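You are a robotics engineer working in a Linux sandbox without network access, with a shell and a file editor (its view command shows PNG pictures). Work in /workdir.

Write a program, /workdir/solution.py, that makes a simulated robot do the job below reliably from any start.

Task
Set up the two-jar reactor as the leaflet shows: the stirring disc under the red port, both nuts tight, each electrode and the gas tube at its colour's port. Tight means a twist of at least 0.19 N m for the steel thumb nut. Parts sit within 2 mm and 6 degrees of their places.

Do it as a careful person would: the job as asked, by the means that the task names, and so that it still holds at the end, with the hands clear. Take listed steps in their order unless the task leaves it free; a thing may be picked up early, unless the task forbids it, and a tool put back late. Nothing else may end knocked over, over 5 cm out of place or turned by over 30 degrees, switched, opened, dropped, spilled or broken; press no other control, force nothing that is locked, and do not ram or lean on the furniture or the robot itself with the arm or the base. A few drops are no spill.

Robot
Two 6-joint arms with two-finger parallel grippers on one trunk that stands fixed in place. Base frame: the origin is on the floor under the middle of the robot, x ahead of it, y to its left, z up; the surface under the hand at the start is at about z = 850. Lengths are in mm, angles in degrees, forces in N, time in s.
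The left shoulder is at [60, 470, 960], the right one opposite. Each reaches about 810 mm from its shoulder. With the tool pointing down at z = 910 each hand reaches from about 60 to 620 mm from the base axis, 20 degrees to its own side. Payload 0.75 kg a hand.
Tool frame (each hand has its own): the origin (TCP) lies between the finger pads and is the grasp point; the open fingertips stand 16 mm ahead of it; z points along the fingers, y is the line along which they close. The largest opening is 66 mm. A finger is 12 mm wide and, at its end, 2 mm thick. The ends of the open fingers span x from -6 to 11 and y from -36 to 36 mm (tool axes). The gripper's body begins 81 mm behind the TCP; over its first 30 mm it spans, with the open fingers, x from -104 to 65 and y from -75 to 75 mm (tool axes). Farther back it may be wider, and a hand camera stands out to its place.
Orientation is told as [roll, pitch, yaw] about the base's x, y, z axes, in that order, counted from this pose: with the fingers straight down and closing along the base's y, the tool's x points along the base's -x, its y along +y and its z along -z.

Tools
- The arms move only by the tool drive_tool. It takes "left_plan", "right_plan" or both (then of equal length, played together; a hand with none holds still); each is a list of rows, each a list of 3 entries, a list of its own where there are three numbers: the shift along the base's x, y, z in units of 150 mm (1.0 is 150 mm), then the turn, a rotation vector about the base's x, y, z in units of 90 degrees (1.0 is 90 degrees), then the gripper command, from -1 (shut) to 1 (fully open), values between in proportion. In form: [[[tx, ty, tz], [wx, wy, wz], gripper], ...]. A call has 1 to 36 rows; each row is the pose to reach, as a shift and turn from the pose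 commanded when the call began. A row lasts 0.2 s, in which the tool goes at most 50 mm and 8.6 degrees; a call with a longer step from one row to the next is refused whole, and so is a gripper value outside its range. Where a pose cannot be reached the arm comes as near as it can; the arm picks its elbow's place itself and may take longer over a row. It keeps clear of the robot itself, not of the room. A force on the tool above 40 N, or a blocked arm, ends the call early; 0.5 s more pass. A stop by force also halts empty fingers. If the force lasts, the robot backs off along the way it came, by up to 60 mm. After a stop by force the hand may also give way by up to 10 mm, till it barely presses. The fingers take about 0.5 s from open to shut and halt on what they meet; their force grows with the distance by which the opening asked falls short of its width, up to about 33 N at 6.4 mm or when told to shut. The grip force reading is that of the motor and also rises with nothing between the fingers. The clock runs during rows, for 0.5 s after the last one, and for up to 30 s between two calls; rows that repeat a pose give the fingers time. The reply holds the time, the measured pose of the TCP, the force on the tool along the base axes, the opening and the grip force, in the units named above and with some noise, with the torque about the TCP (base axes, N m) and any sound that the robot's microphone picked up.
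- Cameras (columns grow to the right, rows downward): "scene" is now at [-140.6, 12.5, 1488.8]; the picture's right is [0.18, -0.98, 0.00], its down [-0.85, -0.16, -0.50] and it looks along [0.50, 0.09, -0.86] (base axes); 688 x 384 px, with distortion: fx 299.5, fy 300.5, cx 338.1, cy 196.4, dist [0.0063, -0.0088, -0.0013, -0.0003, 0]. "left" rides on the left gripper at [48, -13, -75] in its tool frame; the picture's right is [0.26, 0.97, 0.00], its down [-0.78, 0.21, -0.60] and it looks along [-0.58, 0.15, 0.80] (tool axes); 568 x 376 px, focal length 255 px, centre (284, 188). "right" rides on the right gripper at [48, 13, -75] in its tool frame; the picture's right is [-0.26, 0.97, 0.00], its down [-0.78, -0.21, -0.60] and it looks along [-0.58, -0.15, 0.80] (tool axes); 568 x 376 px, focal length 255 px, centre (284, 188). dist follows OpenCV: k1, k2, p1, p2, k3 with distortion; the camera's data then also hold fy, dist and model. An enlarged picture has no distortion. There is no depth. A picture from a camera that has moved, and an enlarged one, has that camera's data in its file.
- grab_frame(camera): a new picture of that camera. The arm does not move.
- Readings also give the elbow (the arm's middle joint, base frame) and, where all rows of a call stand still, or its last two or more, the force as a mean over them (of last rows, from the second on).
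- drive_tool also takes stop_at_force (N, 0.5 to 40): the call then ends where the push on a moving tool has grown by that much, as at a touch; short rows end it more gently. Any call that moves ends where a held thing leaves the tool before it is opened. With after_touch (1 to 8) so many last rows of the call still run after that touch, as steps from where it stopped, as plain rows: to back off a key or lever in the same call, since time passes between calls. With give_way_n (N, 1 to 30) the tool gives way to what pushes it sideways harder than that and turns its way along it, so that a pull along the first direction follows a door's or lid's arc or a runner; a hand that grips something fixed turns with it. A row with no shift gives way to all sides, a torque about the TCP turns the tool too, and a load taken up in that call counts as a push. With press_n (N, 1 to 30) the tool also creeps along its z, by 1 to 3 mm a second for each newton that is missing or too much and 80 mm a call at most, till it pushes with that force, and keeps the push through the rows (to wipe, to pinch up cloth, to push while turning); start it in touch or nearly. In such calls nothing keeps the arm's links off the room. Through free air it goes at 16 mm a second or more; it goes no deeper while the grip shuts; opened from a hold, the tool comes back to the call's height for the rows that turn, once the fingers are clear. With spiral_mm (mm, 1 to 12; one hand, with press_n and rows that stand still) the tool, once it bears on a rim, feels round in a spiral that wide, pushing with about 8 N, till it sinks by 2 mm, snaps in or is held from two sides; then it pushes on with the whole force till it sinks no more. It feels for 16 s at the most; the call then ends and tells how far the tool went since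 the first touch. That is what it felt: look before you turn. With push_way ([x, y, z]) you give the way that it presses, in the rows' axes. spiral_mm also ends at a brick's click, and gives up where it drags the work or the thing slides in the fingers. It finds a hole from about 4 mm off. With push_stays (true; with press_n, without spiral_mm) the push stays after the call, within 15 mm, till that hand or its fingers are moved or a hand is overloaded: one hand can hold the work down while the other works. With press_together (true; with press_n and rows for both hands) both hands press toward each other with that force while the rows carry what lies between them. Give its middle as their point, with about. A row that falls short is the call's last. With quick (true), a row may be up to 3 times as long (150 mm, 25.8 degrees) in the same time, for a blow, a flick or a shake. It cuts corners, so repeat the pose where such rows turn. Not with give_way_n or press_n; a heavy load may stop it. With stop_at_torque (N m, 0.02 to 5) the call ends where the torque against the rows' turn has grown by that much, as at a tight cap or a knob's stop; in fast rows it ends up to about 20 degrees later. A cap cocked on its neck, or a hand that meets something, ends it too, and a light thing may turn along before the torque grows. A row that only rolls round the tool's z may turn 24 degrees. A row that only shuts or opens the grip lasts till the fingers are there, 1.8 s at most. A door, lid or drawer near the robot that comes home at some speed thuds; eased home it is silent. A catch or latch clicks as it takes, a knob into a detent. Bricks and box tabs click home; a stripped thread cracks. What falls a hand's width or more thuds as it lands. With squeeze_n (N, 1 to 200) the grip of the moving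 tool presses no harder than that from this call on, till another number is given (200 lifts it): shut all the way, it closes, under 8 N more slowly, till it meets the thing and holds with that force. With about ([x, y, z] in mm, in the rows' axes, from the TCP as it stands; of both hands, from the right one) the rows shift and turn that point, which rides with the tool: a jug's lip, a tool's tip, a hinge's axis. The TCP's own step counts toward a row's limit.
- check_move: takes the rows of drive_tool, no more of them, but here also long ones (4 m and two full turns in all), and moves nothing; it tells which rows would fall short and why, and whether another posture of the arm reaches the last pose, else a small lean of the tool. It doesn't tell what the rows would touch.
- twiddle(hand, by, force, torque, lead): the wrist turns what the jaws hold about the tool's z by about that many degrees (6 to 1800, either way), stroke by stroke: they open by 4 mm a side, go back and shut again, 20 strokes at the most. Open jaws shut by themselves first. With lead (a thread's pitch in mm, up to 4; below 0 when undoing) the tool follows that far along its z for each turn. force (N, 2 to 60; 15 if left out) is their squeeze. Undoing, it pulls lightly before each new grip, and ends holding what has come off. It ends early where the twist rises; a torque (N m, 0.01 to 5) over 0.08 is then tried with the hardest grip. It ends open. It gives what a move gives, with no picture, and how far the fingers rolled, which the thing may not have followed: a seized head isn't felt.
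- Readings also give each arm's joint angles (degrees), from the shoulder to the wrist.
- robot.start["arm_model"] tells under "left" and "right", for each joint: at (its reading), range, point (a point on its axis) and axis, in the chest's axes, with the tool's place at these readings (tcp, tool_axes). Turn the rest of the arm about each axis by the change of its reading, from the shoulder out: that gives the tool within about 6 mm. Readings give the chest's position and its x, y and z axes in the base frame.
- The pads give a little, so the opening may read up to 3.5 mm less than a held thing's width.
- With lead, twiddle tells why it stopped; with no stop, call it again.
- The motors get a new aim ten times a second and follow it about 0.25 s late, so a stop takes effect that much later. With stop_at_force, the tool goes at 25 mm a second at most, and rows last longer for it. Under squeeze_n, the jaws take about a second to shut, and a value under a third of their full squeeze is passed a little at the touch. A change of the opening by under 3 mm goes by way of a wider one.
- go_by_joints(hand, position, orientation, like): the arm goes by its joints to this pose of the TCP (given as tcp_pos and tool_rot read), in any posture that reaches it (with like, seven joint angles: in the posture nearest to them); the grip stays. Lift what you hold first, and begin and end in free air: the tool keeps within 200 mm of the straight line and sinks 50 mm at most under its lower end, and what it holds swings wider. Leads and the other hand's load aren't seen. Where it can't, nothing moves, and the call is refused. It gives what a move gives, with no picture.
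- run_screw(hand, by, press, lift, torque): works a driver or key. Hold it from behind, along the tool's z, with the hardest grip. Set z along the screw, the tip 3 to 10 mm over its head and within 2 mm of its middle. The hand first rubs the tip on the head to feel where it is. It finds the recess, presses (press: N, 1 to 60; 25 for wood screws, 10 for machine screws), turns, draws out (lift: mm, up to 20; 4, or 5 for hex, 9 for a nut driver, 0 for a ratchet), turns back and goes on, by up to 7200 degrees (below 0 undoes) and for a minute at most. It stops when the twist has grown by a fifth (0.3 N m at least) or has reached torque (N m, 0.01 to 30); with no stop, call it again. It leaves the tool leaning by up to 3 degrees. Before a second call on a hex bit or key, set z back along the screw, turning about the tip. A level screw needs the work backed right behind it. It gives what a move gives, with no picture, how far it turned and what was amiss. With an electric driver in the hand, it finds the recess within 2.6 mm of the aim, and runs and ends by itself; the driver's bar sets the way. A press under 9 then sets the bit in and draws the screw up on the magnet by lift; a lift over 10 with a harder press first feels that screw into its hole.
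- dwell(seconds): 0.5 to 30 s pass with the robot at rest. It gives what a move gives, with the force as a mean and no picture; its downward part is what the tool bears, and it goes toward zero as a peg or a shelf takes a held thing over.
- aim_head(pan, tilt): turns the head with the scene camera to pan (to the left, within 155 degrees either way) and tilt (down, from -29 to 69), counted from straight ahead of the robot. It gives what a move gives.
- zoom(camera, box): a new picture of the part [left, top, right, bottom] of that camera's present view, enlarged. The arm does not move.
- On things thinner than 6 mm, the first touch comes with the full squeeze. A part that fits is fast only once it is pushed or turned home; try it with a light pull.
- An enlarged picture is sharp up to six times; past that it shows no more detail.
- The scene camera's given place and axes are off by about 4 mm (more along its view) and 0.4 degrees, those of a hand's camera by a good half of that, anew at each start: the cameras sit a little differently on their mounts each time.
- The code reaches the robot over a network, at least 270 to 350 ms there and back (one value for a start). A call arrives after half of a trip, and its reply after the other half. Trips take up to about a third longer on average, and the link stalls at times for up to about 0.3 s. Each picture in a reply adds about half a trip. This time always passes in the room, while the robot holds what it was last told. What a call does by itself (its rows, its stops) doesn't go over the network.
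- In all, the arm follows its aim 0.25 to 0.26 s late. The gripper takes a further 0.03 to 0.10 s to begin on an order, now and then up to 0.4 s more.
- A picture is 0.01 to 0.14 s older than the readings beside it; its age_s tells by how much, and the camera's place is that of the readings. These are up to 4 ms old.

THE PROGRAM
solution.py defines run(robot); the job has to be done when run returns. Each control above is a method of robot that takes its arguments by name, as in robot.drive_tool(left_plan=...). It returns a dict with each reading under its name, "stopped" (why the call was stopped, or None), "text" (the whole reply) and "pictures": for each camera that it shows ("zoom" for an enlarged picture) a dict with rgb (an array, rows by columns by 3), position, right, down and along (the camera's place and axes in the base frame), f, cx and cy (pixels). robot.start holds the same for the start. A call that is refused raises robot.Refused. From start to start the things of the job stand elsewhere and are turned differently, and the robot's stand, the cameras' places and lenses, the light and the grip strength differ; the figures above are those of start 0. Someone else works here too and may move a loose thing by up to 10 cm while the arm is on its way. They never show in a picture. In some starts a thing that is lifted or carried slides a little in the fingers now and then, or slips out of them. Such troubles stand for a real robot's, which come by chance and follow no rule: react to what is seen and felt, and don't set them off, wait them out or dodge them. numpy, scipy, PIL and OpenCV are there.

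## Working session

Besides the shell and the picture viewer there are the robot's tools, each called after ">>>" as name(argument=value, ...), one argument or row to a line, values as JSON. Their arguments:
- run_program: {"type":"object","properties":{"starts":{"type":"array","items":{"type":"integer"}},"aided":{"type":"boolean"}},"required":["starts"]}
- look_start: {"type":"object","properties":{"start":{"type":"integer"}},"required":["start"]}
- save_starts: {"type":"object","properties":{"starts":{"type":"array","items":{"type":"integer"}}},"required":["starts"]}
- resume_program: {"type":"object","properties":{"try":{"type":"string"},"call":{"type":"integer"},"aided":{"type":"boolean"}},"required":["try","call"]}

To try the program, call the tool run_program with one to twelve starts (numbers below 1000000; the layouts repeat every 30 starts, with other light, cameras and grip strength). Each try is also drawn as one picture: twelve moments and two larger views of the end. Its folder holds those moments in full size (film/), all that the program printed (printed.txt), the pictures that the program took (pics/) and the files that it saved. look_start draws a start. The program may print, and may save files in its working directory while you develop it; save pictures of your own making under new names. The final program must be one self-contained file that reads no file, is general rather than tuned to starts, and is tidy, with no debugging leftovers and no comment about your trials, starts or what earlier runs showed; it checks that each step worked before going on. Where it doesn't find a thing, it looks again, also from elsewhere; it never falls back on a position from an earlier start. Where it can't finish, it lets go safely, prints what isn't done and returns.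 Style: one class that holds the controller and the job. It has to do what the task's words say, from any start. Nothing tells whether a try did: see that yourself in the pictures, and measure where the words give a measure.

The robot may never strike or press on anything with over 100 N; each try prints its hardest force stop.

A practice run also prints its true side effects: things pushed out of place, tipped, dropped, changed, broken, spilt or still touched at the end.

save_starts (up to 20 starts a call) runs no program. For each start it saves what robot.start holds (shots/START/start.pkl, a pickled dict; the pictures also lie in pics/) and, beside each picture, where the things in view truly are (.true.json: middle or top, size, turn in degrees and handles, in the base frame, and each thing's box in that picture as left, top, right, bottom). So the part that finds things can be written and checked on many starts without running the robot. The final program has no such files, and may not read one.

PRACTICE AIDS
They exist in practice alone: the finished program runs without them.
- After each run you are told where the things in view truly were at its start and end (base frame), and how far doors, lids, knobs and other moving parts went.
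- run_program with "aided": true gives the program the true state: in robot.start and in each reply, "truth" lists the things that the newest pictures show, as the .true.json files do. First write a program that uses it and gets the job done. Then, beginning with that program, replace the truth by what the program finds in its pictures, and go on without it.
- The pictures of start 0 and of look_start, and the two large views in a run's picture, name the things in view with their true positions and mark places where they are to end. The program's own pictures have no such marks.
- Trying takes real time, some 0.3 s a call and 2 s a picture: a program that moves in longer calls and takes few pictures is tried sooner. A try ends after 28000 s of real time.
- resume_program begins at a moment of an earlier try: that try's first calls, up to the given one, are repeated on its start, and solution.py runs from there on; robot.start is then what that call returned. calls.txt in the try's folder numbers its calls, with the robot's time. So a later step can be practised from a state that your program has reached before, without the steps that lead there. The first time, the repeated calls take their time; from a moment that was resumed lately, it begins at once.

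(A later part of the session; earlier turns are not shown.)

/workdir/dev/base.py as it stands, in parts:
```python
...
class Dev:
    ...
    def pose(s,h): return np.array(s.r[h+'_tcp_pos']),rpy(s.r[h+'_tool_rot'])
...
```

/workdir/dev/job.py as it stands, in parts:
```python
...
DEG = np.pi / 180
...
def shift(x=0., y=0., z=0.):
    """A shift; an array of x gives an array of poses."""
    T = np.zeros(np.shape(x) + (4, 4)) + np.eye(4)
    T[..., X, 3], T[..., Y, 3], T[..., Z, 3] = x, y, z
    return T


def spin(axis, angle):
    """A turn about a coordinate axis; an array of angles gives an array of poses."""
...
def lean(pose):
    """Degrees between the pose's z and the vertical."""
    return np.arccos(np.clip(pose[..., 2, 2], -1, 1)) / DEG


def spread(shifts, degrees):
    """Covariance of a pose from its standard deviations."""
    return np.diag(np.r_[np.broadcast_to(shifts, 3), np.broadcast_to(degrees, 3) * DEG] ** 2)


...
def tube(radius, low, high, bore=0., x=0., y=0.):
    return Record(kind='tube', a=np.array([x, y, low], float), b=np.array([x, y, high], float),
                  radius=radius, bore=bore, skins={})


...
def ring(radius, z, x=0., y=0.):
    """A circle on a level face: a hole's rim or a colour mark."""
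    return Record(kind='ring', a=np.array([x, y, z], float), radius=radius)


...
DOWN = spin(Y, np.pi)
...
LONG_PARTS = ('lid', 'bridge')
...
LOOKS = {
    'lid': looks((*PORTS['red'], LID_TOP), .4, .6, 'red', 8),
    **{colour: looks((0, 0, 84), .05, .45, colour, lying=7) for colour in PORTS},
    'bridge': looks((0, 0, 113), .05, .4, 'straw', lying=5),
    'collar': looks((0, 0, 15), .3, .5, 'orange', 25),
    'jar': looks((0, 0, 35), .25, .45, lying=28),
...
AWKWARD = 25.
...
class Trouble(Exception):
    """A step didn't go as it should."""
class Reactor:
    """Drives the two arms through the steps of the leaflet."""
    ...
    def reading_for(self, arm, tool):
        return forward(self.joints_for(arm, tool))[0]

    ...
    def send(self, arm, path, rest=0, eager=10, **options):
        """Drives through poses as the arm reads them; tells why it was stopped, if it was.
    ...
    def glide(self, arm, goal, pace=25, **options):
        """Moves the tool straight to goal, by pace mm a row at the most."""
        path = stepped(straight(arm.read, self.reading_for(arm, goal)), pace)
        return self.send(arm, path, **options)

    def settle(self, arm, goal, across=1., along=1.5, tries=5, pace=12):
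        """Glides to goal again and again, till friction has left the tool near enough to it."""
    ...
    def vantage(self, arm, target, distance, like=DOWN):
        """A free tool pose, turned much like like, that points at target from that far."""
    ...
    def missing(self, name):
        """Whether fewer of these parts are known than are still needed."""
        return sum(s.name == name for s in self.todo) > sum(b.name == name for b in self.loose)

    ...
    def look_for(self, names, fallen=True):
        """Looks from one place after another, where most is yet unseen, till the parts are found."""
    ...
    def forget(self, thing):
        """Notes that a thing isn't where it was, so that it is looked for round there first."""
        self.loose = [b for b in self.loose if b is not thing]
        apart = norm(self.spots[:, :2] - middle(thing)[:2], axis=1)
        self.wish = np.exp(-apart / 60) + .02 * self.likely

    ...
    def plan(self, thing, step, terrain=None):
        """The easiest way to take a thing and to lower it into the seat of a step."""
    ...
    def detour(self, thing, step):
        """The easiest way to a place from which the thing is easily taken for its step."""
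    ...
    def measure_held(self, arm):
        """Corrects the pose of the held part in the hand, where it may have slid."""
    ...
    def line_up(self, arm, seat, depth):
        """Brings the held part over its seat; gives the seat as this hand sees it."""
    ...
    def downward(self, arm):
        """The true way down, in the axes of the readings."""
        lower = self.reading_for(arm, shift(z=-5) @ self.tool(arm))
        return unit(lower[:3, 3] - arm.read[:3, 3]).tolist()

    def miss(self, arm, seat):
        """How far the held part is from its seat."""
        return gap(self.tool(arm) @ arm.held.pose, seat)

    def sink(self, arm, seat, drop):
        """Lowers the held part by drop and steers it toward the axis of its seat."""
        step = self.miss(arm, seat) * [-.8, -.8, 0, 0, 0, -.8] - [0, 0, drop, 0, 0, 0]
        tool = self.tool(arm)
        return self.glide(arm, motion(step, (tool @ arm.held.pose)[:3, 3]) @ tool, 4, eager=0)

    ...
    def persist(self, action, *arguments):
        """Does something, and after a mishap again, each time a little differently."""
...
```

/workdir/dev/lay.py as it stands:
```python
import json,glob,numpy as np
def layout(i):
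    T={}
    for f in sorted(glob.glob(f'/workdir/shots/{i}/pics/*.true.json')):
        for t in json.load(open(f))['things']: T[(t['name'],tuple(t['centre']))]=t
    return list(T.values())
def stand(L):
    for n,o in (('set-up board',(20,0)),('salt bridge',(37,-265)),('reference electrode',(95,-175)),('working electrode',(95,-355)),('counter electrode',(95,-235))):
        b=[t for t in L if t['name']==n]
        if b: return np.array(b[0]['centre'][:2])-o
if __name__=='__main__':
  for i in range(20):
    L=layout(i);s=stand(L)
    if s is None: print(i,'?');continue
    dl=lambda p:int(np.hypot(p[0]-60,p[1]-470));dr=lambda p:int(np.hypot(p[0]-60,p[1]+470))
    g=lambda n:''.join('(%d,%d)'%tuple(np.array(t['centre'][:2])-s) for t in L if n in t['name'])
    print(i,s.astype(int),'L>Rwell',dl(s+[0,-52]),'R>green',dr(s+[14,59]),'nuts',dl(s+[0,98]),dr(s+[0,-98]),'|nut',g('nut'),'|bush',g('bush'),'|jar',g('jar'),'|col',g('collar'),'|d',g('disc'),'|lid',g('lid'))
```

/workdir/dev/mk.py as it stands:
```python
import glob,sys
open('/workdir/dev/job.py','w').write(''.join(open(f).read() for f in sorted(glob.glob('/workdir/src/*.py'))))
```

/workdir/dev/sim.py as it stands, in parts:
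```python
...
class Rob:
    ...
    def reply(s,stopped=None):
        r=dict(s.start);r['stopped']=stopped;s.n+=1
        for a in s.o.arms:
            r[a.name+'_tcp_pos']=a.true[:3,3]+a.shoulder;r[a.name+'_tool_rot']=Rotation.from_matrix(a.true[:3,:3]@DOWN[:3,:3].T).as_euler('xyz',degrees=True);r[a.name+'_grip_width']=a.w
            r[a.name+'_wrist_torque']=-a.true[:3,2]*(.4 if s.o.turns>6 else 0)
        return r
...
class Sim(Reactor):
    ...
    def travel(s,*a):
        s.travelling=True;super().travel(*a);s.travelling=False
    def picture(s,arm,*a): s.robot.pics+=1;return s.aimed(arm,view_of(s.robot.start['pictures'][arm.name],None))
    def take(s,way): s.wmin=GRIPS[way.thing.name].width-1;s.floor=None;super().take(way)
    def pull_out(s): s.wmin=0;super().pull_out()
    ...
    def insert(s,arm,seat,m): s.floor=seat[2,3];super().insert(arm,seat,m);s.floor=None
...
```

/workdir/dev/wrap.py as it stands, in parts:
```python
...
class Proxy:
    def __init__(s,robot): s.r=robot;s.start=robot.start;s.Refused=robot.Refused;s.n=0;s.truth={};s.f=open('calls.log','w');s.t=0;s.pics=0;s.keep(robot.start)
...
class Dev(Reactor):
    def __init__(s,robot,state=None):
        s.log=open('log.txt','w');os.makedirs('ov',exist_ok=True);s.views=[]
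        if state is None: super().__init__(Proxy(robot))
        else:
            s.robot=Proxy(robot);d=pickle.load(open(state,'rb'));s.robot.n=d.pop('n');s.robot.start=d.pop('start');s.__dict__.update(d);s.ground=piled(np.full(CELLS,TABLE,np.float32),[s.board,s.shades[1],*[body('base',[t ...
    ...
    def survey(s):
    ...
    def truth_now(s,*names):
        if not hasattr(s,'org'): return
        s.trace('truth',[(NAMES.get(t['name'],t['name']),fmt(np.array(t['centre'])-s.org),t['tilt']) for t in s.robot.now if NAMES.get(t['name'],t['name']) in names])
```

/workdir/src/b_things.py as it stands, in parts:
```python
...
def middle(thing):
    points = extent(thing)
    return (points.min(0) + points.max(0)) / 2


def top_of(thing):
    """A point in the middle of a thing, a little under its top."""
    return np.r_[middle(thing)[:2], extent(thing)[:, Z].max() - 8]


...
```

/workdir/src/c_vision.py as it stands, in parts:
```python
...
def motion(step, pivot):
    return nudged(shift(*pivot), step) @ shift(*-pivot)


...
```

```bash
cd /workdir; rm -rf src_bak1; cp -r src src_bak1; cat > /tmp/ed.py <<'E'
def sub(f,a,b,n=1):
    p='/workdir/src/'+[x for x in __import__('os').listdir('/workdir/src') if x.startswith(f)][0];s=open(p).read()
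    assert s.count(a)>=1,('missing',a)
    assert n!=1 or s.count(a)==1,('multiple',a)
    open(p,'w').write(s.replace(a,b))
E
cp /tmp/ed.py dev/ed.py; cd dev; python3 - <<'E'
from ed import sub
sub('b',"tube(12.8, 4.5, 13), ring(3.3, 13)","tube(12.65, 4.5, 13), ring(3.3, 13)")
sub('b',"'black', 1, lying=8","'black', 4, lying=8")
sub('b',"SECOND_MOUTH = {'jar': 6.5,","SECOND_MOUTH = {'jar': 8.,")
sub('c','''def convincing(view, name, found):
    """Whether a fit shows that the part is there."""
''','''def confirms(name, found):
    """Whether a fit shows that a part is where it is expected."""
    return found.count > 25 and found.score > min(LOOKS[name].match, .42)


def convincing(view, name, found):
    """Whether a fit shows a part where none was known."""
''')
sub('d',"found.good = convincing(view, thing.name, found)","""known = any(b is thing for b in self.loose)
        found.good = confirms(thing.name, found) if known else convincing(view, thing.name, found)""")
sub('d',"""        apart = norm(self.spots[:, :2] - middle(thing)[:2], axis=1)
""","""        self.lost_at = middle(thing)[:2]
        apart = norm(self.spots[:, :2] - self.lost_at, axis=1)
""")
sub('d',"        self.unrest = 0\n","        self.lost_at = np.full(2, np.inf)\n        self.unrest = 0\n")
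sub('d','''    def vantage(self, arm, target, distance, like=DOWN):
        """A free tool pose, turned much like like, that points at target from that far."""
''','''    def vantage(self, arm, target, distance, like=DOWN):
        """A free tool pose, turned much like like, that points at target from that far."""
''')
sub('e',"""            raise Trouble('the %s has gone from under the hand' % thing.name)""","""            self.forget(thing)
            raise Trouble('the %s has gone from under the hand' % thing.name)""")
sub('e',"""            raise Trouble('the fingers missed the ' + thing.name)""","""            self.forget(thing)
            raise Trouble('the fingers missed the ' + thing.name)""")
sub('e',"""        cov = (spread((6, 6, .6), 1) if thing.name == 'disc' else
               spread((.5, .5, 2.5), (2, 2, .5)))
        for distance in np.array([70, 120]) + 40 * (thing.name in LONG_PARTS):
            self.travel(arm, self.vantage(arm, top_of(thing), distance, like))
""","""        cov = (spread((6, 6, .6), 1) if thing.name == 'disc' else
               spread((1.3, 1.3, 2.5), (2, 2, .5)))
        for distance, turn in ((70, 0), (120, 0), (70, 70)):
            distance += 40 * (thing.name in LONG_PARTS)
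            self.travel(arm, self.vantage(arm, top_of(thing), distance, spin(Z, turn * DEG) @ like))
""")
sub('e',"if convincing(view, thing.name, found):","if confirms(thing.name, found):")
sub('e',"""        if not seen:
            self.forget(thing)
            raise Trouble('the %s is not seen in its place' % thing.name)
        thing.pose = seen.pose
        off = abs(seen.step)
        if thing.name != 'disc' and (off[:3].max() > 2.5 or norm(off[3:5]) > 5 * DEG):
            raise Trouble('the %s does not sit right' % thing.name)
""","""        if thing.name == 'disc':
            if not seen:
                print('The disc was let go inside its jar, but is not seen to lie flat.')
        elif not seen:
            self.forget(thing)
            raise Trouble('the %s is not seen in its place' % thing.name)
        elif abs(seen.step[:3]).max() > 2.5 or norm(seen.step[3:5]) > 5 * DEG:
            thing.pose = seen.pose
            raise Trouble('the %s does not sit right' % thing.name)
""")
sub('e',"""        if self.missing(step.name) and self.unrest:
""","""        if self.missing(step.name) and step.name != 'disc' and norm(seat[:2, 3] - self.lost_at) < 40:
""")
sub('e',"""        self.pull_out()
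        things = [b for b in self.loose if b.name == step.name]
        things = [b for b in things if norm(b.pose[:3, 3] - seat[:3, 3]) < 20] or things
        if not things:
            raise Trouble('no %s is found' % step.name)
""","""        if self.missing(step.name):
            raise Trouble('a %s is not found' % step.name)
        self.pull_out()
        things = [b for b in self.loose if b.name == step.name]
        things = [b for b in things if norm(b.pose[:3, 3] - seat[:3, 3]) < 20] or things
""")
sub('e',"""        if way.cost > AWKWARD:
            other = min((self.detour(thing, step) for thing in things), key=lambda way: way.cost)
""","""        if step.name == 'disc' and lean(way.thing.pose) > 5:
            way.cost += 2 * AWKWARD
        if way.cost > AWKWARD:
            other = min((self.detour(thing, step) for thing in things), key=lambda way: way.cost)
""")
E
python3 mk.py
cat > x_jar.py <<'E'
from wrap import *
class X(Dev):
    def descend(s,arm,aim,seat,mouths):
        height,slack=s.miss(arm,seat)[Z],0.
        for _ in range(40):
            mouth=max([m for m in mouths if m-2.5<height],default=-9)
            drop=np.clip(min(height-mouth-6,height+1),2.2,12)
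            if s.sink(arm,aim,drop): raise Trouble('stopped')
            before,height=height,s.miss(arm,seat)[Z]
            slack=slack+drop-(before-height) if before-height<.5*drop else 0
            s.trace('down',s.miss(arm,seat),slack,arm.force)
            if height<5 or slack>5: break
        return height,slack
    def wobble(s,arm,seat,r,twist,n=12,**o):
        tool=s.tool(arm);c=np.r_[seat[:2,3],(tool@arm.held.pose)[Z,3]];m=s.miss(arm,seat)
        path=[]
        for k in range(1,n+1):
            a=2*np.pi*k/(n-2);e=k<n
            path.append(s.reading_for(arm,motion([-m[0]+e*r*np.cos(a),-m[1]+e*r*np.sin(a),0,0,0,e*twist*DEG*np.sin(2*a)],c)@tool))
        return s.send(arm,path,**o)
    def variant(s,v,arm,seat,k):
        if v=='circ': s.wobble(arm,seat,1+.5*k,0)
        if v=='twist': s.wobble(arm,seat,0,5)
        if v=='both': s.wobble(arm,seat,1+.5*k,5)
        if v=='press': s.wobble(arm,seat,1+.5*k,5,press_n=3,push_way=s.downward(arm))
        if v=='spiral': s.send(arm,[arm.read]*2,press_n=4,spiral_mm=3,push_way=s.downward(arm))
        if v=='turn':
            tool=s.tool(arm);c=np.r_[seat[:2,3],50];m=s.miss(arm,seat);sg=(1,-1,-1,1)[k]
            s.send(arm,[s.reading_for(arm,motion([-m[0]*j/5,-m[1]*j/5,0,0,0,sg*4*j*DEG],c)@tool) for j in range(1,6)],eager=1)
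    def trial(s,first):
        s.survey();open('/workdir/dev/truth_%d.pkl'%first,'wb').write(pickle.dumps((s.org,s.truths,s.loose)))
        s.most=3;step=s.todo[first%2];V=['circ','twist','both','press','spiral','turn'];res=[]
        def get():
            s.look_for(['jar']);way=min((s.plan(b,step) for b in s.loose if b.name=='jar'),key=lambda w:w.cost);s.take(way);return way
        way=s.persist(get);arm=way.arm;n=0
        for rep in range(12):
            if rep%4==0: seat0=s.line_up(arm,s.stand.pose@way.seat,12)
            else: s.measure_held(arm)
            yaw=s.dice.uniform(-15,15);seat=seat0@spin(Z,yaw*DEG);off=s.dice.normal(size=2)*.4;seat=shift(*off)@seat
            s.settle(arm,shift(z=20)@seat@inv(arm.held.pose),1.2,3,3)
            h,sl=s.descend(arm,seat,seat,[12,8]);v=V[(n+first)%6];out='d'
            if h>5:
                n+=1;out='%s@%d:X'%(v,h)
                for k in range(3):
                    s.variant(v,arm,seat,k);h=s.miss(arm,seat)[Z];s.trace('rub',v,s.miss(arm,seat),arm.force,str(s.reply['stopped'])[:150])
                    if h>5.5 and v not in('press','spiral'):
                        s.sink(arm,seat,1.5);h=s.miss(arm,seat)[Z];s.trace('after',s.miss(arm,seat),arm.force)
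                    if h<5.5: out=out[:-1]+str(k+1);break
            res.append(out);s.trace('result',out,yaw,off)
            s.glide(arm,shift(z=28-h)@s.tool(arm),6)
            if s.robot.t>620: break
        print(*res);s.picture(arm);s.truth_now('jar stand')
def go(robot):
    i=int(os.getcwd().split('start')[1]);x=X(robot)
    try: x.trial(i)
    except (Trouble,Enough) as e: print('trouble',e)
E
cat > ../solution.py <<'E'
import sys
sys.path.insert(0,'/workdir/dev')
from x_jar import *
def run(robot):
    go(robot)
E
cat > /tmp/t.py <<'E'
import sys;sys.path.insert(0,'/workdir/dev')
from sim import *
import x_jar
class S(Sim,x_jar.X):
    trace=Sim.trace;checkpoint=lambda s:None;truth_now=lambda s,*a:None
s=S.__new__(S);s.log=open('/dev/null','w');s.views=[]
Dev.__init__=lambda s,robot,state=None:Reactor.__init__(s,robot)
s.__init__(0);s.plans=[];s.truths=[];s.floor=None
old=x_jar.X.descend
def d(s,arm,aim,seat,m): s.floor=seat[2,3]+8;return old(s,arm,aim,seat,m)
x_jar.X.descend=d
s.trial(100)
E
cd /tmp; time python3 t.py; rm -f /workdir/dev/truth_100.pkl
```

```text
spiral@8:X turn@8:X circ@8:X twist@8:X both@8:X press@8:X spiral@8:X turn@8:X circ@8:X twist@8:X both@8:X press@8:X
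real	0m14.320s
user	0m14.041s
sys	0m0.474s
```

>>> run_program(
  starts=[3,7,8,9,11,12,14,15,17,18],
  aided=true,
)

```text
start 3: the program ran to its end; ended at 458 s after 207 calls; force stops 1, the hardest at 40 N; side effects: tc jar is still touched; picture: runs/025_start3/film.png
truly, at the start (base frame, mm): cell jar middle [357.0, 140.0, 891.0], turned -90.0 degrees; sealing collar middle [460.0, 226.0, 863.0], turned 175.0 degrees; cell jar middle [447.0, 149.0, 891.0], turned 96.0 degrees; sealing collar middle [379.0, 401.0, 857.0], turned -96.0 degrees; stirring disc middle [422.0, 288.0, 861.0], turned 31.0 degrees; cell lid middle [356.0, -339.0, 861.0], turned 75.0 degrees; bushing middle [301.0, 221.0, 865.0], turned 172.0 degrees; bushing middle [307.0, 136.0, 865.0], turned -84.0 degrees; working electrode middle [480.0, -395.0, 912.0], turned -90.0 degrees; reference electrode middle [480.0, -215.0, 912.0], turned -90.0 degrees; counter electrode middle [480.0, -275.0, 912.0], turned -90.0 degrees; gas tube middle [480.0, -335.0, 915.0], turned -90.0 degrees; salt bridge middle [422.0, -305.0, 930.0], turned -90.0 degrees; steel thumb nut middle [471.0, 46.0, 862.0], turned -104.0 degrees; steel thumb nut middle [480.0, -145.0, 862.0], turned -90.0 degrees; set-up board middle [405.0, -40.0, 891.0], turned -90.0 degrees
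truly, at the end (base frame, mm): cell jar middle [367.0, 26.0, 925.0], turned -152.0 degrees; sealing collar middle [460.0, 226.0, 863.0], turned 175.0 degrees; cell jar middle [447.0, 149.0, 891.0], turned 96.0 degrees; sealing collar middle [379.0, 401.0, 857.0], turned -96.0 degrees; stirring disc middle [422.0, 288.0, 861.0], turned 31.0 degrees; cell lid middle [356.0, -339.0, 861.0], turned 75.0 degrees; working electrode middle [480.0, -395.0, 912.0], turned -90.0 degrees; reference electrode middle [480.0, -215.0, 912.0], turned -90.0 degrees; counter electrode middle [480.0, -275.0, 912.0], turned -90.0 degrees; gas tube middle [480.0, -335.0, 915.0], turned -90.0 degrees; salt bridge middle [422.0, -305.0, 930.0], turned -90.0 degrees; steel thumb nut middle [471.0, 46.0, 862.0], turned -104.0 degrees; steel thumb nut middle [480.0, -145.0, 862.0], turned -90.0 degrees; jar stand middle [371.0, -18.0, 913.0], turned -90.0 degrees; set-up board middle [405.0, -40.0, 891.0], turned -90.0 degrees; two-jar reactor leaflet middle [617.0, 40.0, 983.0], turned -90.0 degrees
survey 120s 38 pics cpu 72 missing [] jar(64,191):3mm,0deg
press@21:2 spiral@7:1 turn@8:2 circ@11:X d twist@25:2 both@21:X press@15:2 spiral@17:2 turn@25:1 circ@20:1 twist@24:2

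start 7: the program ran to its end; ended at 461 s after 260 calls; force stops 0; side effects: tc jar is still touched; picture: runs/025_start7/film.png
truly, at the start (base frame, mm): cell jar middle [221.0, 399.0, 891.0], turned 99.0 degrees; sealing collar middle [229.0, 507.0, 862.0], turned 49.0 degrees; cell jar middle [355.0, 290.0, 891.0], turned -90.0 degrees; sealing collar middle [306.0, 397.0, 863.0], turned -152.0 degrees; stirring disc middle [338.0, 511.0, 855.0], turned -166.0 degrees; cell lid middle [243.0, -155.0, 861.0], turned -90.0 degrees; bushing middle [204.0, 311.0, 865.0], turned 76.0 degrees; bushing middle [220.0, 110.0, 865.0], turned 145.0 degrees; bushing middle [351.0, 96.0, 865.0], turned 137.0 degrees; working electrode middle [380.0, -245.0, 912.0], turned -90.0 degrees; reference electrode middle [380.0, -65.0, 912.0], turned -90.0 degrees; counter electrode middle [380.0, -125.0, 912.0], turned -90.0 degrees; gas tube middle [380.0, -185.0, 915.0], turned -90.0 degrees; salt bridge middle [322.0, -155.0, 930.0], turned -90.0 degrees; steel thumb nut middle [380.0, 215.0, 862.0], turned -90.0 degrees; steel thumb nut middle [365.0, 7.0, 862.0], turned 44.0 degrees
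truly, at the end (base frame, mm): cell jar middle [221.0, 399.0, 891.0], turned 99.0 degrees; sealing collar middle [229.0, 507.0, 862.0], turned 49.0 degrees; cell jar middle [282.0, 161.0, 927.0], turned -24.0 degrees; sealing collar middle [306.0, 397.0, 863.0], turned -152.0 degrees; stirring disc middle [338.0, 511.0, 855.0], turned -166.0 degrees; cell lid middle [243.0, -155.0, 861.0], turned -90.0 degrees; bushing middle [204.0, 311.0, 865.0], turned 76.0 degrees; bushing middle [220.0, 110.0, 865.0], turned 145.0 degrees; bushing middle [351.0, 96.0, 865.0], turned 137.0 degrees; working electrode middle [380.0, -245.0, 912.0], turned -90.0 degrees; reference electrode middle [380.0, -65.0, 912.0], turned -90.0 degrees; counter electrode middle [380.0, -125.0, 912.0], turned -90.0 degrees; gas tube middle [380.0, -185.0, 915.0], turned -90.0 degrees; salt bridge middle [322.0, -155.0, 930.0], turned -90.0 degrees; steel thumb nut middle [380.0, 215.0, 862.0], turned -90.0 degrees; steel thumb nut middle [365.0, 7.0, 862.0], turned 44.0 degrees
survey 135s 42 pics cpu 85 missing [] collar(-55,397):3mm,12deg
d twist@7:X both@7:1 press@7:1 spiral@8:1 d d d turn@8:1 circ@8:X d d

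start 8: the program ran to its end; ended at 439 s after 255 calls; force stops 0; side effects: tc jar is still touched; picture: runs/025_start8/film.png
truly, at the start (base frame, mm): cell jar middle [257.0, 240.0, 891.0], turned -90.0 degrees; sealing collar middle [266.0, 507.0, 857.0], turned -48.0 degrees; cell jar middle [355.0, 240.0, 891.0], turned -90.0 degrees; sealing collar middle [417.0, 419.0, 863.0], turned -98.0 degrees; stirring disc middle [323.0, 420.0, 861.0], turned -173.0 degrees; cell lid middle [243.0, -205.0, 861.0], turned -90.0 degrees; bushing middle [346.0, 107.0, 865.0], turned 179.0 degrees; bushing middle [450.0, -174.0, 859.0], turned 11.0 degrees; working electrode middle [380.0, -295.0, 912.0], turned -90.0 degrees; reference electrode middle [380.0, -115.0, 912.0], turned -90.0 degrees; counter electrode middle [380.0, -175.0, 912.0], turned -90.0 degrees; gas tube middle [380.0, -235.0, 915.0], turned -90.0 degrees; salt bridge middle [322.0, -205.0, 930.0], turned -90.0 degrees; steel thumb nut middle [380.0, 165.0, 862.0], turned -90.0 degrees; steel thumb nut middle [359.0, 50.0, 862.0], turned -168.0 degrees; set-up board middle [305.0, 60.0, 891.0], turned -90.0 degrees
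truly, at the end (base frame, mm): cell jar middle [285.0, 6.0, 934.0], turned -42.0 degrees; sealing collar middle [266.0, 507.0, 857.0], turned -48.0 degrees; cell jar middle [355.0, 240.0, 891.0], turned -90.0 degrees; sealing collar middle [417.0, 419.0, 863.0], turned -98.0 degrees; stirring disc middle [323.0, 420.0, 861.0], turned -173.0 degrees; cell lid middle [243.0, -205.0, 861.0], turned -90.0 degrees; bushing middle [346.0, 107.0, 865.0], turned 179.0 degrees; bushing middle [450.0, -174.0, 859.0], turned 11.0 degrees; working electrode middle [380.0, -295.0, 912.0], turned -90.0 degrees; reference electrode middle [380.0, -115.0, 912.0], turned -90.0 degrees; counter electrode middle [380.0, -175.0, 912.0], turned -90.0 degrees; gas tube middle [380.0, -235.0, 915.0], turned -90.0 degrees; salt bridge middle [322.0, -205.0, 930.0], turned -90.0 degrees; steel thumb nut middle [380.0, 165.0, 862.0], turned -90.0 degrees; steel thumb nut middle [359.0, 49.0, 862.0], turned -168.0 degrees; set-up board middle [305.0, 60.0, 891.0], turned -90.0 degrees
survey 119s 39 pics cpu 77 missing [] collar(131,360):2mm,14deg
both@20:X press@7:2 d d spiral@6:1 turn@8:3 circ@7:X d twist@17:X both@11:3 press@6:1 spiral@7:1

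start 9: the program ran to its end; ended at 420 s after 242 calls; force stops 0; side effects: tc jar is still touched; picture: runs/025_start9/film.png
truly, at the start (base frame, mm): cell jar middle [288.0, 233.0, 891.0], turned 30.0 degrees; sealing collar middle [369.0, 360.0, 863.0], turned 91.0 degrees; cell jar middle [405.0, 240.0, 891.0], turned -90.0 degrees; sealing collar middle [272.0, 432.0, 863.0], turned 29.0 degrees; stirring disc middle [355.0, 412.0, 861.0], turned -90.0 degrees; cell lid middle [293.0, -205.0, 861.0], turned -90.0 degrees; bushing middle [499.0, 378.0, 859.0], turned -83.0 degrees; bushing middle [262.0, 327.0, 865.0], turned 26.0 degrees; bushing middle [400.0, 23.0, 865.0], turned -45.0 degrees; working electrode middle [430.0, -295.0, 912.0], turned -90.0 degrees; reference electrode middle [430.0, -115.0, 912.0], turned -90.0 degrees; counter electrode middle [430.0, -175.0, 912.0], turned -90.0 degrees; gas tube middle [430.0, -235.0, 915.0], turned -90.0 degrees; salt bridge middle [372.0, -205.0, 930.0], turned -90.0 degrees; steel thumb nut middle [400.0, 129.0, 862.0], turned 87.0 degrees; steel thumb nut middle [430.0, -45.0, 862.0], turned -90.0 degrees
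truly, at the end (base frame, mm): cell jar middle [335.0, 112.0, 923.0], turned 102.0 degrees; sealing collar middle [369.0, 360.0, 863.0], turned 91.0 degrees; cell jar middle [405.0, 240.0, 891.0], turned -90.0 degrees; sealing collar middle [272.0, 432.0, 863.0], turned 29.0 degrees; stirring disc middle [355.0, 412.0, 861.0], turned -90.0 degrees; cell lid middle [293.0, -205.0, 861.0], turned -90.0 degrees; bushing middle [499.0, 378.0, 859.0], turned -83.0 degrees; bushing middle [262.0, 327.0, 865.0], turned 26.0 degrees; bushing middle [400.0, 23.0, 865.0], turned -45.0 degrees; working electrode middle [430.0, -295.0, 912.0], turned -90.0 degrees; reference electrode middle [430.0, -115.0, 912.0], turned -90.0 degrees; counter electrode middle [430.0, -175.0, 912.0], turned -90.0 degrees; gas tube middle [430.0, -235.0, 915.0], turned -90.0 degrees; salt bridge middle [372.0, -205.0, 930.0], turned -90.0 degrees; steel thumb nut middle [400.0, 129.0, 862.0], turned 87.0 degrees; steel thumb nut middle [430.0, -45.0, 862.0], turned -90.0 degrees
survey 120s 32 pics cpu 73 missing [] bushing(-74,270):3mm,0deg nut(20,346):281mm,0deg disc(106,-103):464mm,0deg
press@8:1 d d spiral@7:1 d turn@8:1 d circ@7:1 twist@8:1 d both@8:2 press@7:1

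start 11: the program ran to its end; ended at 478 s after 266 calls; force stops 0; side effects: tc jar is still touched; picture: runs/025_start11/film.png
truly, at the start (base frame, mm): cell jar middle [251.0, 213.0, 891.0], turned 11.0 degrees; sealing collar middle [222.0, 319.0, 863.0], turned 89.0 degrees; cell jar middle [355.0, 190.0, 891.0], turned -90.0 degrees; sealing collar middle [256.0, 404.0, 863.0], turned 17.0 degrees; stirring disc middle [325.0, 380.0, 861.0], turned -2.0 degrees; cell lid middle [243.0, -255.0, 861.0], turned -90.0 degrees; bushing middle [336.0, 309.0, 865.0], turned 22.0 degrees; bushing middle [451.0, -149.0, 859.0], turned 127.0 degrees; bushing middle [202.0, -33.0, 865.0], turned -44.0 degrees; working electrode middle [380.0, -345.0, 912.0], turned -90.0 degrees; reference electrode middle [380.0, -165.0, 912.0], turned -90.0 degrees; counter electrode middle [380.0, -225.0, 912.0], turned -90.0 degrees; gas tube middle [380.0, -285.0, 915.0], turned -90.0 degrees; salt bridge middle [322.0, -255.0, 930.0], turned -90.0 degrees; steel thumb nut middle [359.0, 134.0, 862.0], turned -11.0 degrees; steel thumb nut middle [380.0, -95.0, 862.0], turned -90.0 degrees
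truly, at the end (base frame, mm): cell jar middle [286.0, 61.0, 921.0], turned 78.0 degrees; sealing collar middle [222.0, 318.0, 863.0], turned 89.0 degrees; cell jar middle [355.0, 189.0, 891.0], turned -90.0 degrees; sealing collar middle [256.0, 404.0, 863.0], turned 17.0 degrees; stirring disc middle [325.0, 379.0, 861.0], turned -2.0 degrees; cell lid middle [243.0, -256.0, 861.0], turned -90.0 degrees; bushing middle [336.0, 308.0, 865.0], turned 22.0 degrees; bushing middle [451.0, -149.0, 859.0], turned 127.0 degrees; bushing middle [202.0, -34.0, 865.0], turned -44.0 degrees; working electrode middle [380.0, -346.0, 912.0], turned -90.0 degrees; reference electrode middle [380.0, -166.0, 912.0], turned -90.0 degrees; counter electrode middle [380.0, -226.0, 912.0], turned -90.0 degrees; gas tube middle [380.0, -286.0, 915.0], turned -90.0 degrees; salt bridge middle [322.0, -256.0, 930.0], turned -90.0 degrees; steel thumb nut middle [359.0, 133.0, 862.0], turned -11.0 degrees; steel thumb nut middle [380.0, -96.0, 862.0], turned -90.0 degrees
survey 161s 46 pics cpu 88 missing [] collar(-27,395):5mm,14deg nut(39,369):248mm,0deg disc(103,-103):478mm,0deg
turn@7:1 d circ@7:2 twist@7:X d both@8:1 press@7:1 spiral@7:1 d turn@7:1 circ@8:3 twist@7:X

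start 12: the program ran to its end; ended at 429 s after 250 calls; force stops 0; side effects: tc jar is still touched; picture: runs/025_start12/film.png
truly, at the start (base frame, mm): cell jar middle [290.0, 353.0, 891.0], turned -109.0 degrees; sealing collar middle [449.0, 468.0, 863.0], turned 144.0 degrees; cell jar middle [405.0, 290.0, 891.0], turned -90.0 degrees; sealing collar middle [405.0, 385.0, 863.0], turned -90.0 degrees; stirring disc middle [331.0, 570.0, 855.0], turned 73.0 degrees; cell lid middle [293.0, -155.0, 861.0], turned -90.0 degrees; bushing middle [273.0, 87.0, 865.0], turned 81.0 degrees; bushing middle [258.0, -18.0, 865.0], turned 136.0 degrees; bushing middle [501.0, -47.0, 859.0], turned 56.0 degrees; working electrode middle [430.0, -245.0, 912.0], turned -90.0 degrees; reference electrode middle [430.0, -65.0, 912.0], turned -90.0 degrees; counter electrode middle [430.0, -125.0, 912.0], turned -90.0 degrees; gas tube middle [430.0, -185.0, 915.0], turned -90.0 degrees; salt bridge middle [372.0, -155.0, 930.0], turned -90.0 degrees; steel thumb nut middle [430.0, 215.0, 862.0], turned -90.0 degrees; steel thumb nut middle [436.0, 22.0, 862.0], turned 93.0 degrees
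truly, at the end (base frame, mm): cell jar middle [330.0, 53.0, 928.0], turned -54.0 degrees; sealing collar middle [449.0, 468.0, 863.0], turned 144.0 degrees; cell jar middle [405.0, 290.0, 891.0], turned -90.0 degrees; sealing collar middle [405.0, 385.0, 863.0], turned -90.0 degrees; cell lid middle [293.0, -155.0, 861.0], turned -90.0 degrees; bushing middle [273.0, 87.0, 865.0], turned 81.0 degrees; bushing middle [258.0, -18.0, 865.0], turned 136.0 degrees; bushing middle [501.0, -47.0, 859.0], turned 56.0 degrees; working electrode middle [430.0, -245.0, 912.0], turned -90.0 degrees; reference electrode middle [430.0, -65.0, 912.0], turned -90.0 degrees; counter electrode middle [430.0, -125.0, 912.0], turned -90.0 degrees; gas tube middle [430.0, -185.0, 915.0], turned -90.0 degrees; salt bridge middle [372.0, -155.0, 930.0], turned -90.0 degrees; steel thumb nut middle [430.0, 215.0, 862.0], turned -90.0 degrees; steel thumb nut middle [436.0, 22.0, 862.0], turned 94.0 degrees; set-up board middle [355.0, 110.0, 891.0], turned -90.0 degrees
survey 111s 37 pics cpu 72 missing []
circ@10:X twist@8:3 d both@8:X d press@8:X spiral@8:1 turn@11:1 circ@20:X d twist@7:X both@8:X

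start 14: the program ran to its end; ended at 468 s after 252 calls; force stops 0; side effects: tc jar is still touched; picture: runs/025_start14/film.png
truly, at the start (base frame, mm): cell jar middle [220.0, 180.0, 891.0], turned 130.0 degrees; sealing collar middle [257.0, 285.0, 863.0], turned -90.0 degrees; cell jar middle [355.0, 190.0, 891.0], turned -90.0 degrees; sealing collar middle [348.0, 318.0, 863.0], turned -43.0 degrees; stirring disc middle [287.0, 393.0, 861.0], turned 77.0 degrees; cell lid middle [243.0, -255.0, 861.0], turned -90.0 degrees; bushing middle [225.0, -9.0, 865.0], turned 110.0 degrees; bushing middle [225.0, -42.0, 865.0], turned 72.0 degrees; bushing middle [203.0, 96.0, 865.0], turned 103.0 degrees; working electrode middle [380.0, -345.0, 912.0], turned -90.0 degrees; reference electrode middle [380.0, -165.0, 912.0], turned -90.0 degrees; counter electrode middle [380.0, -225.0, 912.0], turned -90.0 degrees; gas tube middle [380.0, -285.0, 915.0], turned -90.0 degrees; salt bridge middle [322.0, -255.0, 930.0], turned -90.0 degrees; steel thumb nut middle [357.0, 82.0, 862.0], turned -12.0 degrees; steel thumb nut middle [380.0, -95.0, 862.0], turned -90.0 degrees
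truly, at the end (base frame, mm): cell jar middle [286.0, -42.0, 928.0], turned 66.0 degrees; sealing collar middle [257.0, 285.0, 863.0], turned -90.0 degrees; cell jar middle [355.0, 190.0, 891.0], turned -90.0 degrees; sealing collar middle [348.0, 318.0, 863.0], turned -43.0 degrees; stirring disc middle [287.0, 393.0, 861.0], turned 77.0 degrees; cell lid middle [243.0, -255.0, 861.0], turned -90.0 degrees; bushing middle [225.0, -9.0, 865.0], turned 110.0 degrees; bushing middle [225.0, -42.0, 865.0], turned 72.0 degrees; bushing middle [203.0, 96.0, 865.0], turned 103.0 degrees; working electrode middle [380.0, -345.0, 912.0], turned -90.0 degrees; reference electrode middle [380.0, -165.0, 912.0], turned -90.0 degrees; counter electrode middle [380.0, -225.0, 912.0], turned -90.0 degrees; gas tube middle [380.0, -285.0, 915.0], turned -90.0 degrees; salt bridge middle [322.0, -255.0, 930.0], turned -90.0 degrees; steel thumb nut middle [357.0, 82.0, 862.0], turned -12.0 degrees; steel thumb nut middle [380.0, -95.0, 862.0], turned -90.0 degrees
survey 118s 33 pics cpu 77 missing []
both@16:X press@8:1 spiral@10:1 turn@7:1 circ@9:X d d twist@8:X both@8:3 press@7:1 spiral@7:1 turn@8:X

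start 15: the program ran to its end; ended at 483 s after 258 calls; force stops 0; side effects: tc jar is still touched; picture: runs/025_start15/film.png
truly, at the start (base frame, mm): cell jar middle [422.0, 159.0, 891.0], turned 121.0 degrees; sealing collar middle [408.0, 427.0, 857.0], turned -87.0 degrees; cell jar middle [505.0, 140.0, 891.0], turned -90.0 degrees; sealing collar middle [518.0, 322.0, 863.0], turned 13.0 degrees; stirring disc middle [448.0, 237.0, 861.0], turned -150.0 degrees; cell lid middle [427.0, -287.0, 861.0], turned -89.0 degrees; bushing middle [605.0, -197.0, 859.0], turned -18.0 degrees; bushing middle [497.0, 208.0, 865.0], turned -35.0 degrees; working electrode middle [530.0, -395.0, 912.0], turned -90.0 degrees; reference electrode middle [530.0, -215.0, 912.0], turned -90.0 degrees; counter electrode middle [530.0, -275.0, 912.0], turned -90.0 degrees; gas tube middle [530.0, -335.0, 915.0], turned -90.0 degrees; salt bridge middle [472.0, -305.0, 930.0], turned -90.0 degrees; steel thumb nut middle [507.0, 78.0, 862.0], turned -42.0 degrees; jar stand middle [435.0, -40.0, 913.0], turned -90.0 degrees; notebook middle [480.0, -745.0, 856.0], turned -94.0 degrees
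truly, at the end (base frame, mm): cell jar middle [432.0, 8.0, 928.0], turned 57.0 degrees; sealing collar middle [408.0, 427.0, 857.0], turned -87.0 degrees; cell jar middle [505.0, 140.0, 891.0], turned -90.0 degrees; sealing collar middle [518.0, 322.0, 863.0], turned 13.0 degrees; cell lid middle [427.0, -287.0, 861.0], turned -89.0 degrees; bushing middle [605.0, -197.0, 859.0], turned -18.0 degrees; bushing middle [579.0, -235.0, 859.0], turned 172.0 degrees; working electrode middle [530.0, -395.0, 912.0], turned -90.0 degrees; reference electrode middle [530.0, -215.0, 912.0], turned -90.0 degrees; counter electrode middle [530.0, -275.0, 912.0], turned -90.0 degrees; gas tube middle [530.0, -335.0, 915.0], turned -90.0 degrees; salt bridge middle [472.0, -305.0, 930.0], turned -90.0 degrees; steel thumb nut middle [507.0, 78.0, 862.0], turned -42.0 degrees; steel thumb nut middle [530.0, -145.0, 862.0], turned -90.0 degrees; jar stand middle [435.0, -41.0, 913.0], turned -90.0 degrees; set-up board middle [455.0, -40.0, 891.0], turned -90.0 degrees
survey 139s 36 pics cpu 65 missing []
press@8:X spiral@13:1 turn@8:X circ@7:1 twist@19:X both@7:1 press@7:1 spiral@7:1 turn@7:1 circ@7:X twist@20:X both@7:X

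start 17: the program ran to its end; ended at 424 s after 244 calls; force stops 0; side effects: tc jar is still touched; picture: runs/025_start17/film.png
truly, at the start (base frame, mm): cell jar middle [257.0, 340.0, 891.0], turned -90.0 degrees; sealing collar middle [387.0, 604.0, 857.0], turned -39.0 degrees; cell jar middle [355.0, 340.0, 891.0], turned -90.0 degrees; sealing collar middle [341.0, 449.0, 863.0], turned 105.0 degrees; stirring disc middle [277.0, 515.0, 861.0], turned -84.0 degrees; cell lid middle [243.0, -105.0, 861.0], turned -90.0 degrees; bushing middle [356.0, 109.0, 865.0], turned -119.0 degrees; bushing middle [213.0, 66.0, 865.0], turned 14.0 degrees; bushing middle [293.0, 7.0, 865.0], turned -16.0 degrees; reference electrode middle [380.0, -15.0, 912.0], turned -90.0 degrees; counter electrode middle [380.0, -75.0, 912.0], turned -90.0 degrees; gas tube middle [380.0, -135.0, 915.0], turned -90.0 degrees; salt bridge middle [322.0, -105.0, 930.0], turned -90.0 degrees; steel thumb nut middle [390.0, 252.0, 862.0], turned -18.0 degrees; steel thumb nut middle [380.0, 55.0, 862.0], turned -90.0 degrees; set-up board middle [305.0, 160.0, 891.0], turned -90.0 degrees
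truly, at the end (base frame, mm): cell jar middle [285.0, 210.0, 934.0], turned -33.0 degrees; sealing collar middle [387.0, 604.0, 857.0], turned -39.0 degrees; cell jar middle [355.0, 340.0, 891.0], turned -90.0 degrees; sealing collar middle [341.0, 449.0, 863.0], turned 105.0 degrees; stirring disc middle [277.0, 515.0, 861.0], turned -84.0 degrees; cell lid middle [243.0, -105.0, 861.0], turned -90.0 degrees; bushing middle [213.0, 66.0, 865.0], turned 14.0 degrees; bushing middle [293.0, 7.0, 865.0], turned -16.0 degrees; working electrode middle [380.0, -195.0, 912.0], turned -90.0 degrees; reference electrode middle [380.0, -15.0, 912.0], turned -90.0 degrees; counter electrode middle [380.0, -75.0, 912.0], turned -90.0 degrees; gas tube middle [380.0, -135.0, 915.0], turned -90.0 degrees; salt bridge middle [322.0, -105.0, 930.0], turned -90.0 degrees; steel thumb nut middle [390.0, 252.0, 862.0], turned -18.0 degrees; steel thumb nut middle [380.0, 55.0, 862.0], turned -90.0 degrees; jar stand middle [285.0, 160.0, 913.0], turned -90.0 degrees
survey 116s 37 pics cpu 70 missing []
d d d turn@6:1 circ@6:X d d d twist@20:X both@6:X press@7:2 spiral@7:1

start 18: the program ran to its end; ended at 471 s after 254 calls; force stops 0; side effects: tc jar is still touched; picture: runs/025_start18/film.png
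truly, at the start (base frame, mm): cell jar middle [303.0, 222.0, 891.0], turned 71.0 degrees; sealing collar middle [342.0, 350.0, 863.0], turned -145.0 degrees; cell jar middle [405.0, 240.0, 891.0], turned -90.0 degrees; sealing collar middle [438.0, 439.0, 863.0], turned 134.0 degrees; stirring disc middle [303.0, 463.0, 855.0], turned 87.0 degrees; cell lid middle [293.0, -205.0, 861.0], turned -90.0 degrees; bushing middle [262.0, -15.0, 865.0], turned -89.0 degrees; bushing middle [403.0, 69.0, 865.0], turned -2.0 degrees; working electrode middle [430.0, -295.0, 912.0], turned -90.0 degrees; reference electrode middle [430.0, -115.0, 912.0], turned -90.0 degrees; counter electrode middle [430.0, -175.0, 912.0], turned -90.0 degrees; gas tube middle [430.0, -235.0, 915.0], turned -90.0 degrees; salt bridge middle [372.0, -205.0, 930.0], turned -90.0 degrees; steel thumb nut middle [412.0, 149.0, 862.0], turned 17.0 degrees; notebook middle [380.0, -645.0, 856.0], turned -94.0 degrees; jar stand middle [335.0, 60.0, 913.0], turned -90.0 degrees
truly, at the end (base frame, mm): cell jar middle [334.0, 6.0, 934.0], turned 145.0 degrees; sealing collar middle [342.0, 350.0, 863.0], turned -145.0 degrees; cell jar middle [405.0, 240.0, 891.0], turned -90.0 degrees; sealing collar middle [438.0, 439.0, 863.0], turned 134.0 degrees; stirring disc middle [303.0, 463.0, 855.0], turned 87.0 degrees; cell lid middle [293.0, -205.0, 861.0], turned -90.0 degrees; bushing middle [262.0, -15.0, 865.0], turned -89.0 degrees; bushing middle [481.0, -193.0, 859.0], turned -40.0 degrees; bushing middle [403.0, 69.0, 865.0], turned -2.0 degrees; working electrode middle [430.0, -295.0, 912.0], turned -90.0 degrees; reference electrode middle [430.0, -115.0, 912.0], turned -90.0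 degrees; counter electrode middle [430.0, -175.0, 912.0], turned -90.0 degrees; gas tube middle [430.0, -235.0, 915.0], turned -90.0 degrees; salt bridge middle [372.0, -205.0, 930.0], turned -90.0 degrees; steel thumb nut middle [412.0, 149.0, 862.0], turned 17.0 degrees; steel thumb nut middle [441.0, -48.0, 862.0], turned 24.0 degrees
survey 116s 36 pics cpu 74 missing []
circ@8:X twist@8:X both@13:X d press@8:3 spiral@7:1 turn@10:X d circ@8:2 twist@8:2 d both@20:X
```

```bash
cd /workdir; sort -k4 -n -r /tmp/mem.log | head -2; sed -n '/plan jar/,$p' runs/025_start3/log.txt | cut -c1-200 | head -42; grep -n "force\b" runs/025_start3/calls.log | grep -v None | cut -c1-300
```

```text
01:59:42 Mem:            3987        2752        1028          13         437        1234 5.51 2.16 0.98 7/160 6942
02:00:12 Mem:            3987        2685        1082          13         451        1302 5.45 2.47 1.12 7/160 6956
50 120s plan jar left 10 0.48 [-28.0 181.0 0.0 0.1 -0.2 -0.0] [0.0 52.0 14.0 0.0 0.0 -60.0]
53 136s look l sc 0.84 n 301 [0.7 -0.2 -0.3 -0.0 0.0 0.1]
54 136s see_jar sc 0.86 n 186 [0.5 -0.5 0.2 -0.0 -0.2 -0.0] True [-27.4 180.4 0.2 0.0 -0.3 -0.0] 0.43
56 140s see_jar sc 0.90 n 177 [-0.2 0.3 -0.3 -0.1 -0.1 -0.4] True [-27.5 180.7 -0.0 -0.1 -0.4 -0.5] 0.43
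64 152s grip [-0.5 0.3 -0.1 0.4 -0.1 -0.2] 56.40
65 154s checkpoint
67 161s held sc 0.77 n 184 [-0.1 0.6 0.0 0.0 0.2 -0.0] sc 0.76 n 184 [-0.1 0.6 0.0 0.0 0.2 -0.0]
68 161s look l sc 0.76 n 746 [-2.4 0.9 0.0 0.1 -0.0 -0.1]
69 161s host sc 0.70 n 705 [0.1 -0.0 0.0 -0.0 -0.0 -0.0]
74 177s down [-0.4 1.1 21.0 0.1 0.2 0.2] 2.98 [-0.6 1.7 -2.0]
75 178s down [0.4 -0.2 21.1 -0.3 -0.0 0.1] 6.07 [-1.2 1.3 -1.8]
76 182s rub press [1.5 -2.1 7.0 -1.2 -0.5 0.1] [2.4 -4.3 0.6] None
77 186s rub press [1.3 -1.9 0.2 -1.9 -1.2 0.2] [3.2 -4.2 5.2] None
77 186s result press@21:2 10.56 [0.3 0.1]
79 188s held sc 0.72 n 185 [-0.1 0.0 0.1 1.4 1.2 0.0] sc 0.72 n 185 [-0.1 0.0 0.1 1.5 1.2 0.0]
81 192s down [0.8 0.8 16.7 -0.3 0.6 0.0] 0 [2.6 -3.3 -1.1]
82 193s down [0.6 0.7 15.4 -0.3 0.6 0.0] 0 [3.5 -3.2 0.5]
83 194s down [0.7 0.6 13.7 -0.4 0.6 0.0] 0 [2.7 -3.0 -1.3]
84 195s down [-0.6 -0.2 11.5 -0.5 0.5 -0.1] 0 [2.6 -3.8 0.9]
85 196s down [-0.3 -0.4 10.4 -0.6 0.5 -0.1] 0 [2.3 -3.4 -0.2]
86 198s down [-0.2 -0.4 9.1 -0.6 0.5 -0.0] 0 [2.1 -2.5 0.3]
87 199s down [0.5 -0.8 7.8 -0.8 0.3 -0.2] 0 [4.2 -5.5 4.2]
88 200s down [0.6 -1.1 7.8 -1.1 0.2 -0.2] 2.24 [2.8 -4.8 5.4]
89 201s down [0.7 -1.3 7.7 -1.3 0.0 -0.2] 4.38 [3.8 -6.0 6.7]
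90 202s down [0.8 -1.3 7.9 -1.5 -0.2 -0.1] 6.74 [3.4 -7.5 6.9]
91 208s rub spiral [1.9 -2.1 0.4 -1.5 -0.1 0.2] [-2.7 2.7 4.4] stopped in row 2 (left hand): it sank and bears again, or is held from two sides; the commanded pose is now the measured one
91 208s result spiral@7:1 -1.00 [-0.4 -0.6]
93 211s held sc 0.72 n 185 [0.1 -0.2 0.1 2.1 1.1 -0.0] sc 0.73 n 185 [0.1 -0.2 0.1 2.2 1.1 -0.0]
95 216s down [-0.2 0.1 21.1 0.1 -0.5 0.4] 3.12 [2.4 -3.1 -0.2]
96 217s down [-0.1 -0.3 18.8 -0.0 -0.6 0.3] 0 [3.1 -4.7 -0.3]
97 218s down [0.5 -0.6 16.7 -0.0 -0.9 0.2] 0 [3.2 -4.5 -1.0]
98 219s down [0.6 -0.8 15.9 -0.1 -0.9 -0.0] 1.38 [2.8 -4.4 -0.9]
99 220s down [-0.6 0.5 12.7 0.2 -0.8 -0.1] 0 [2.9 -4.9 0.1]
100 221s down [-0.8 0.4 12.3 0.1 -0.7 -0.3] 1.78 [1.6 -3.0 -0.1]
101 223s down [0.2 -0.8 11.3 -0.2 -1.0 -0.2] 3.00 [1.8 -2.7 -0.2]
102 224s down [-0.0 -0.5 8.5 -0.2 -1.0 -0.2] 0 [2.6 -5.1 1.9]
103 225s down [-0.1 -0.5 8.5 -0.5 -1.1 0.1] 2.25 [2.1 -3.5 4.3]
104 226s down [0.3 -0.9 8.4 -0.7 -1.3 0.1] 4.30 [2.9 -4.4 4.5]
105 227s down [0.4 -1.1 8.3 -1.0 -1.4 0.2] 6.45 [3.8 -4.2 5.8]
106 229s rub turn [4.2 1.9 13.5 -0.7 -2.6 19.0] [2.1 -0.9 -1.1] None
107 231s after [0.2 -1.2 8.0 -0.9 -2.0 5.8] [3.3 -2.5 4.7]
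108 233s rub turn [-1.4 1.9 3.6 -1.3 -1.0 -14.6] [6.1 -6.5 -1.0] None
131:131 280.7 drive_tool {'left_plan': 14} stopped in row 14 (left hand): the force on the tool passed its limit at 40 N (the readings are from after the stop); the commanded pose is now the measured one | left joints allow a turn about the tool's z of: [180.0, -170.0] / stops so far: 1, the hardest
```

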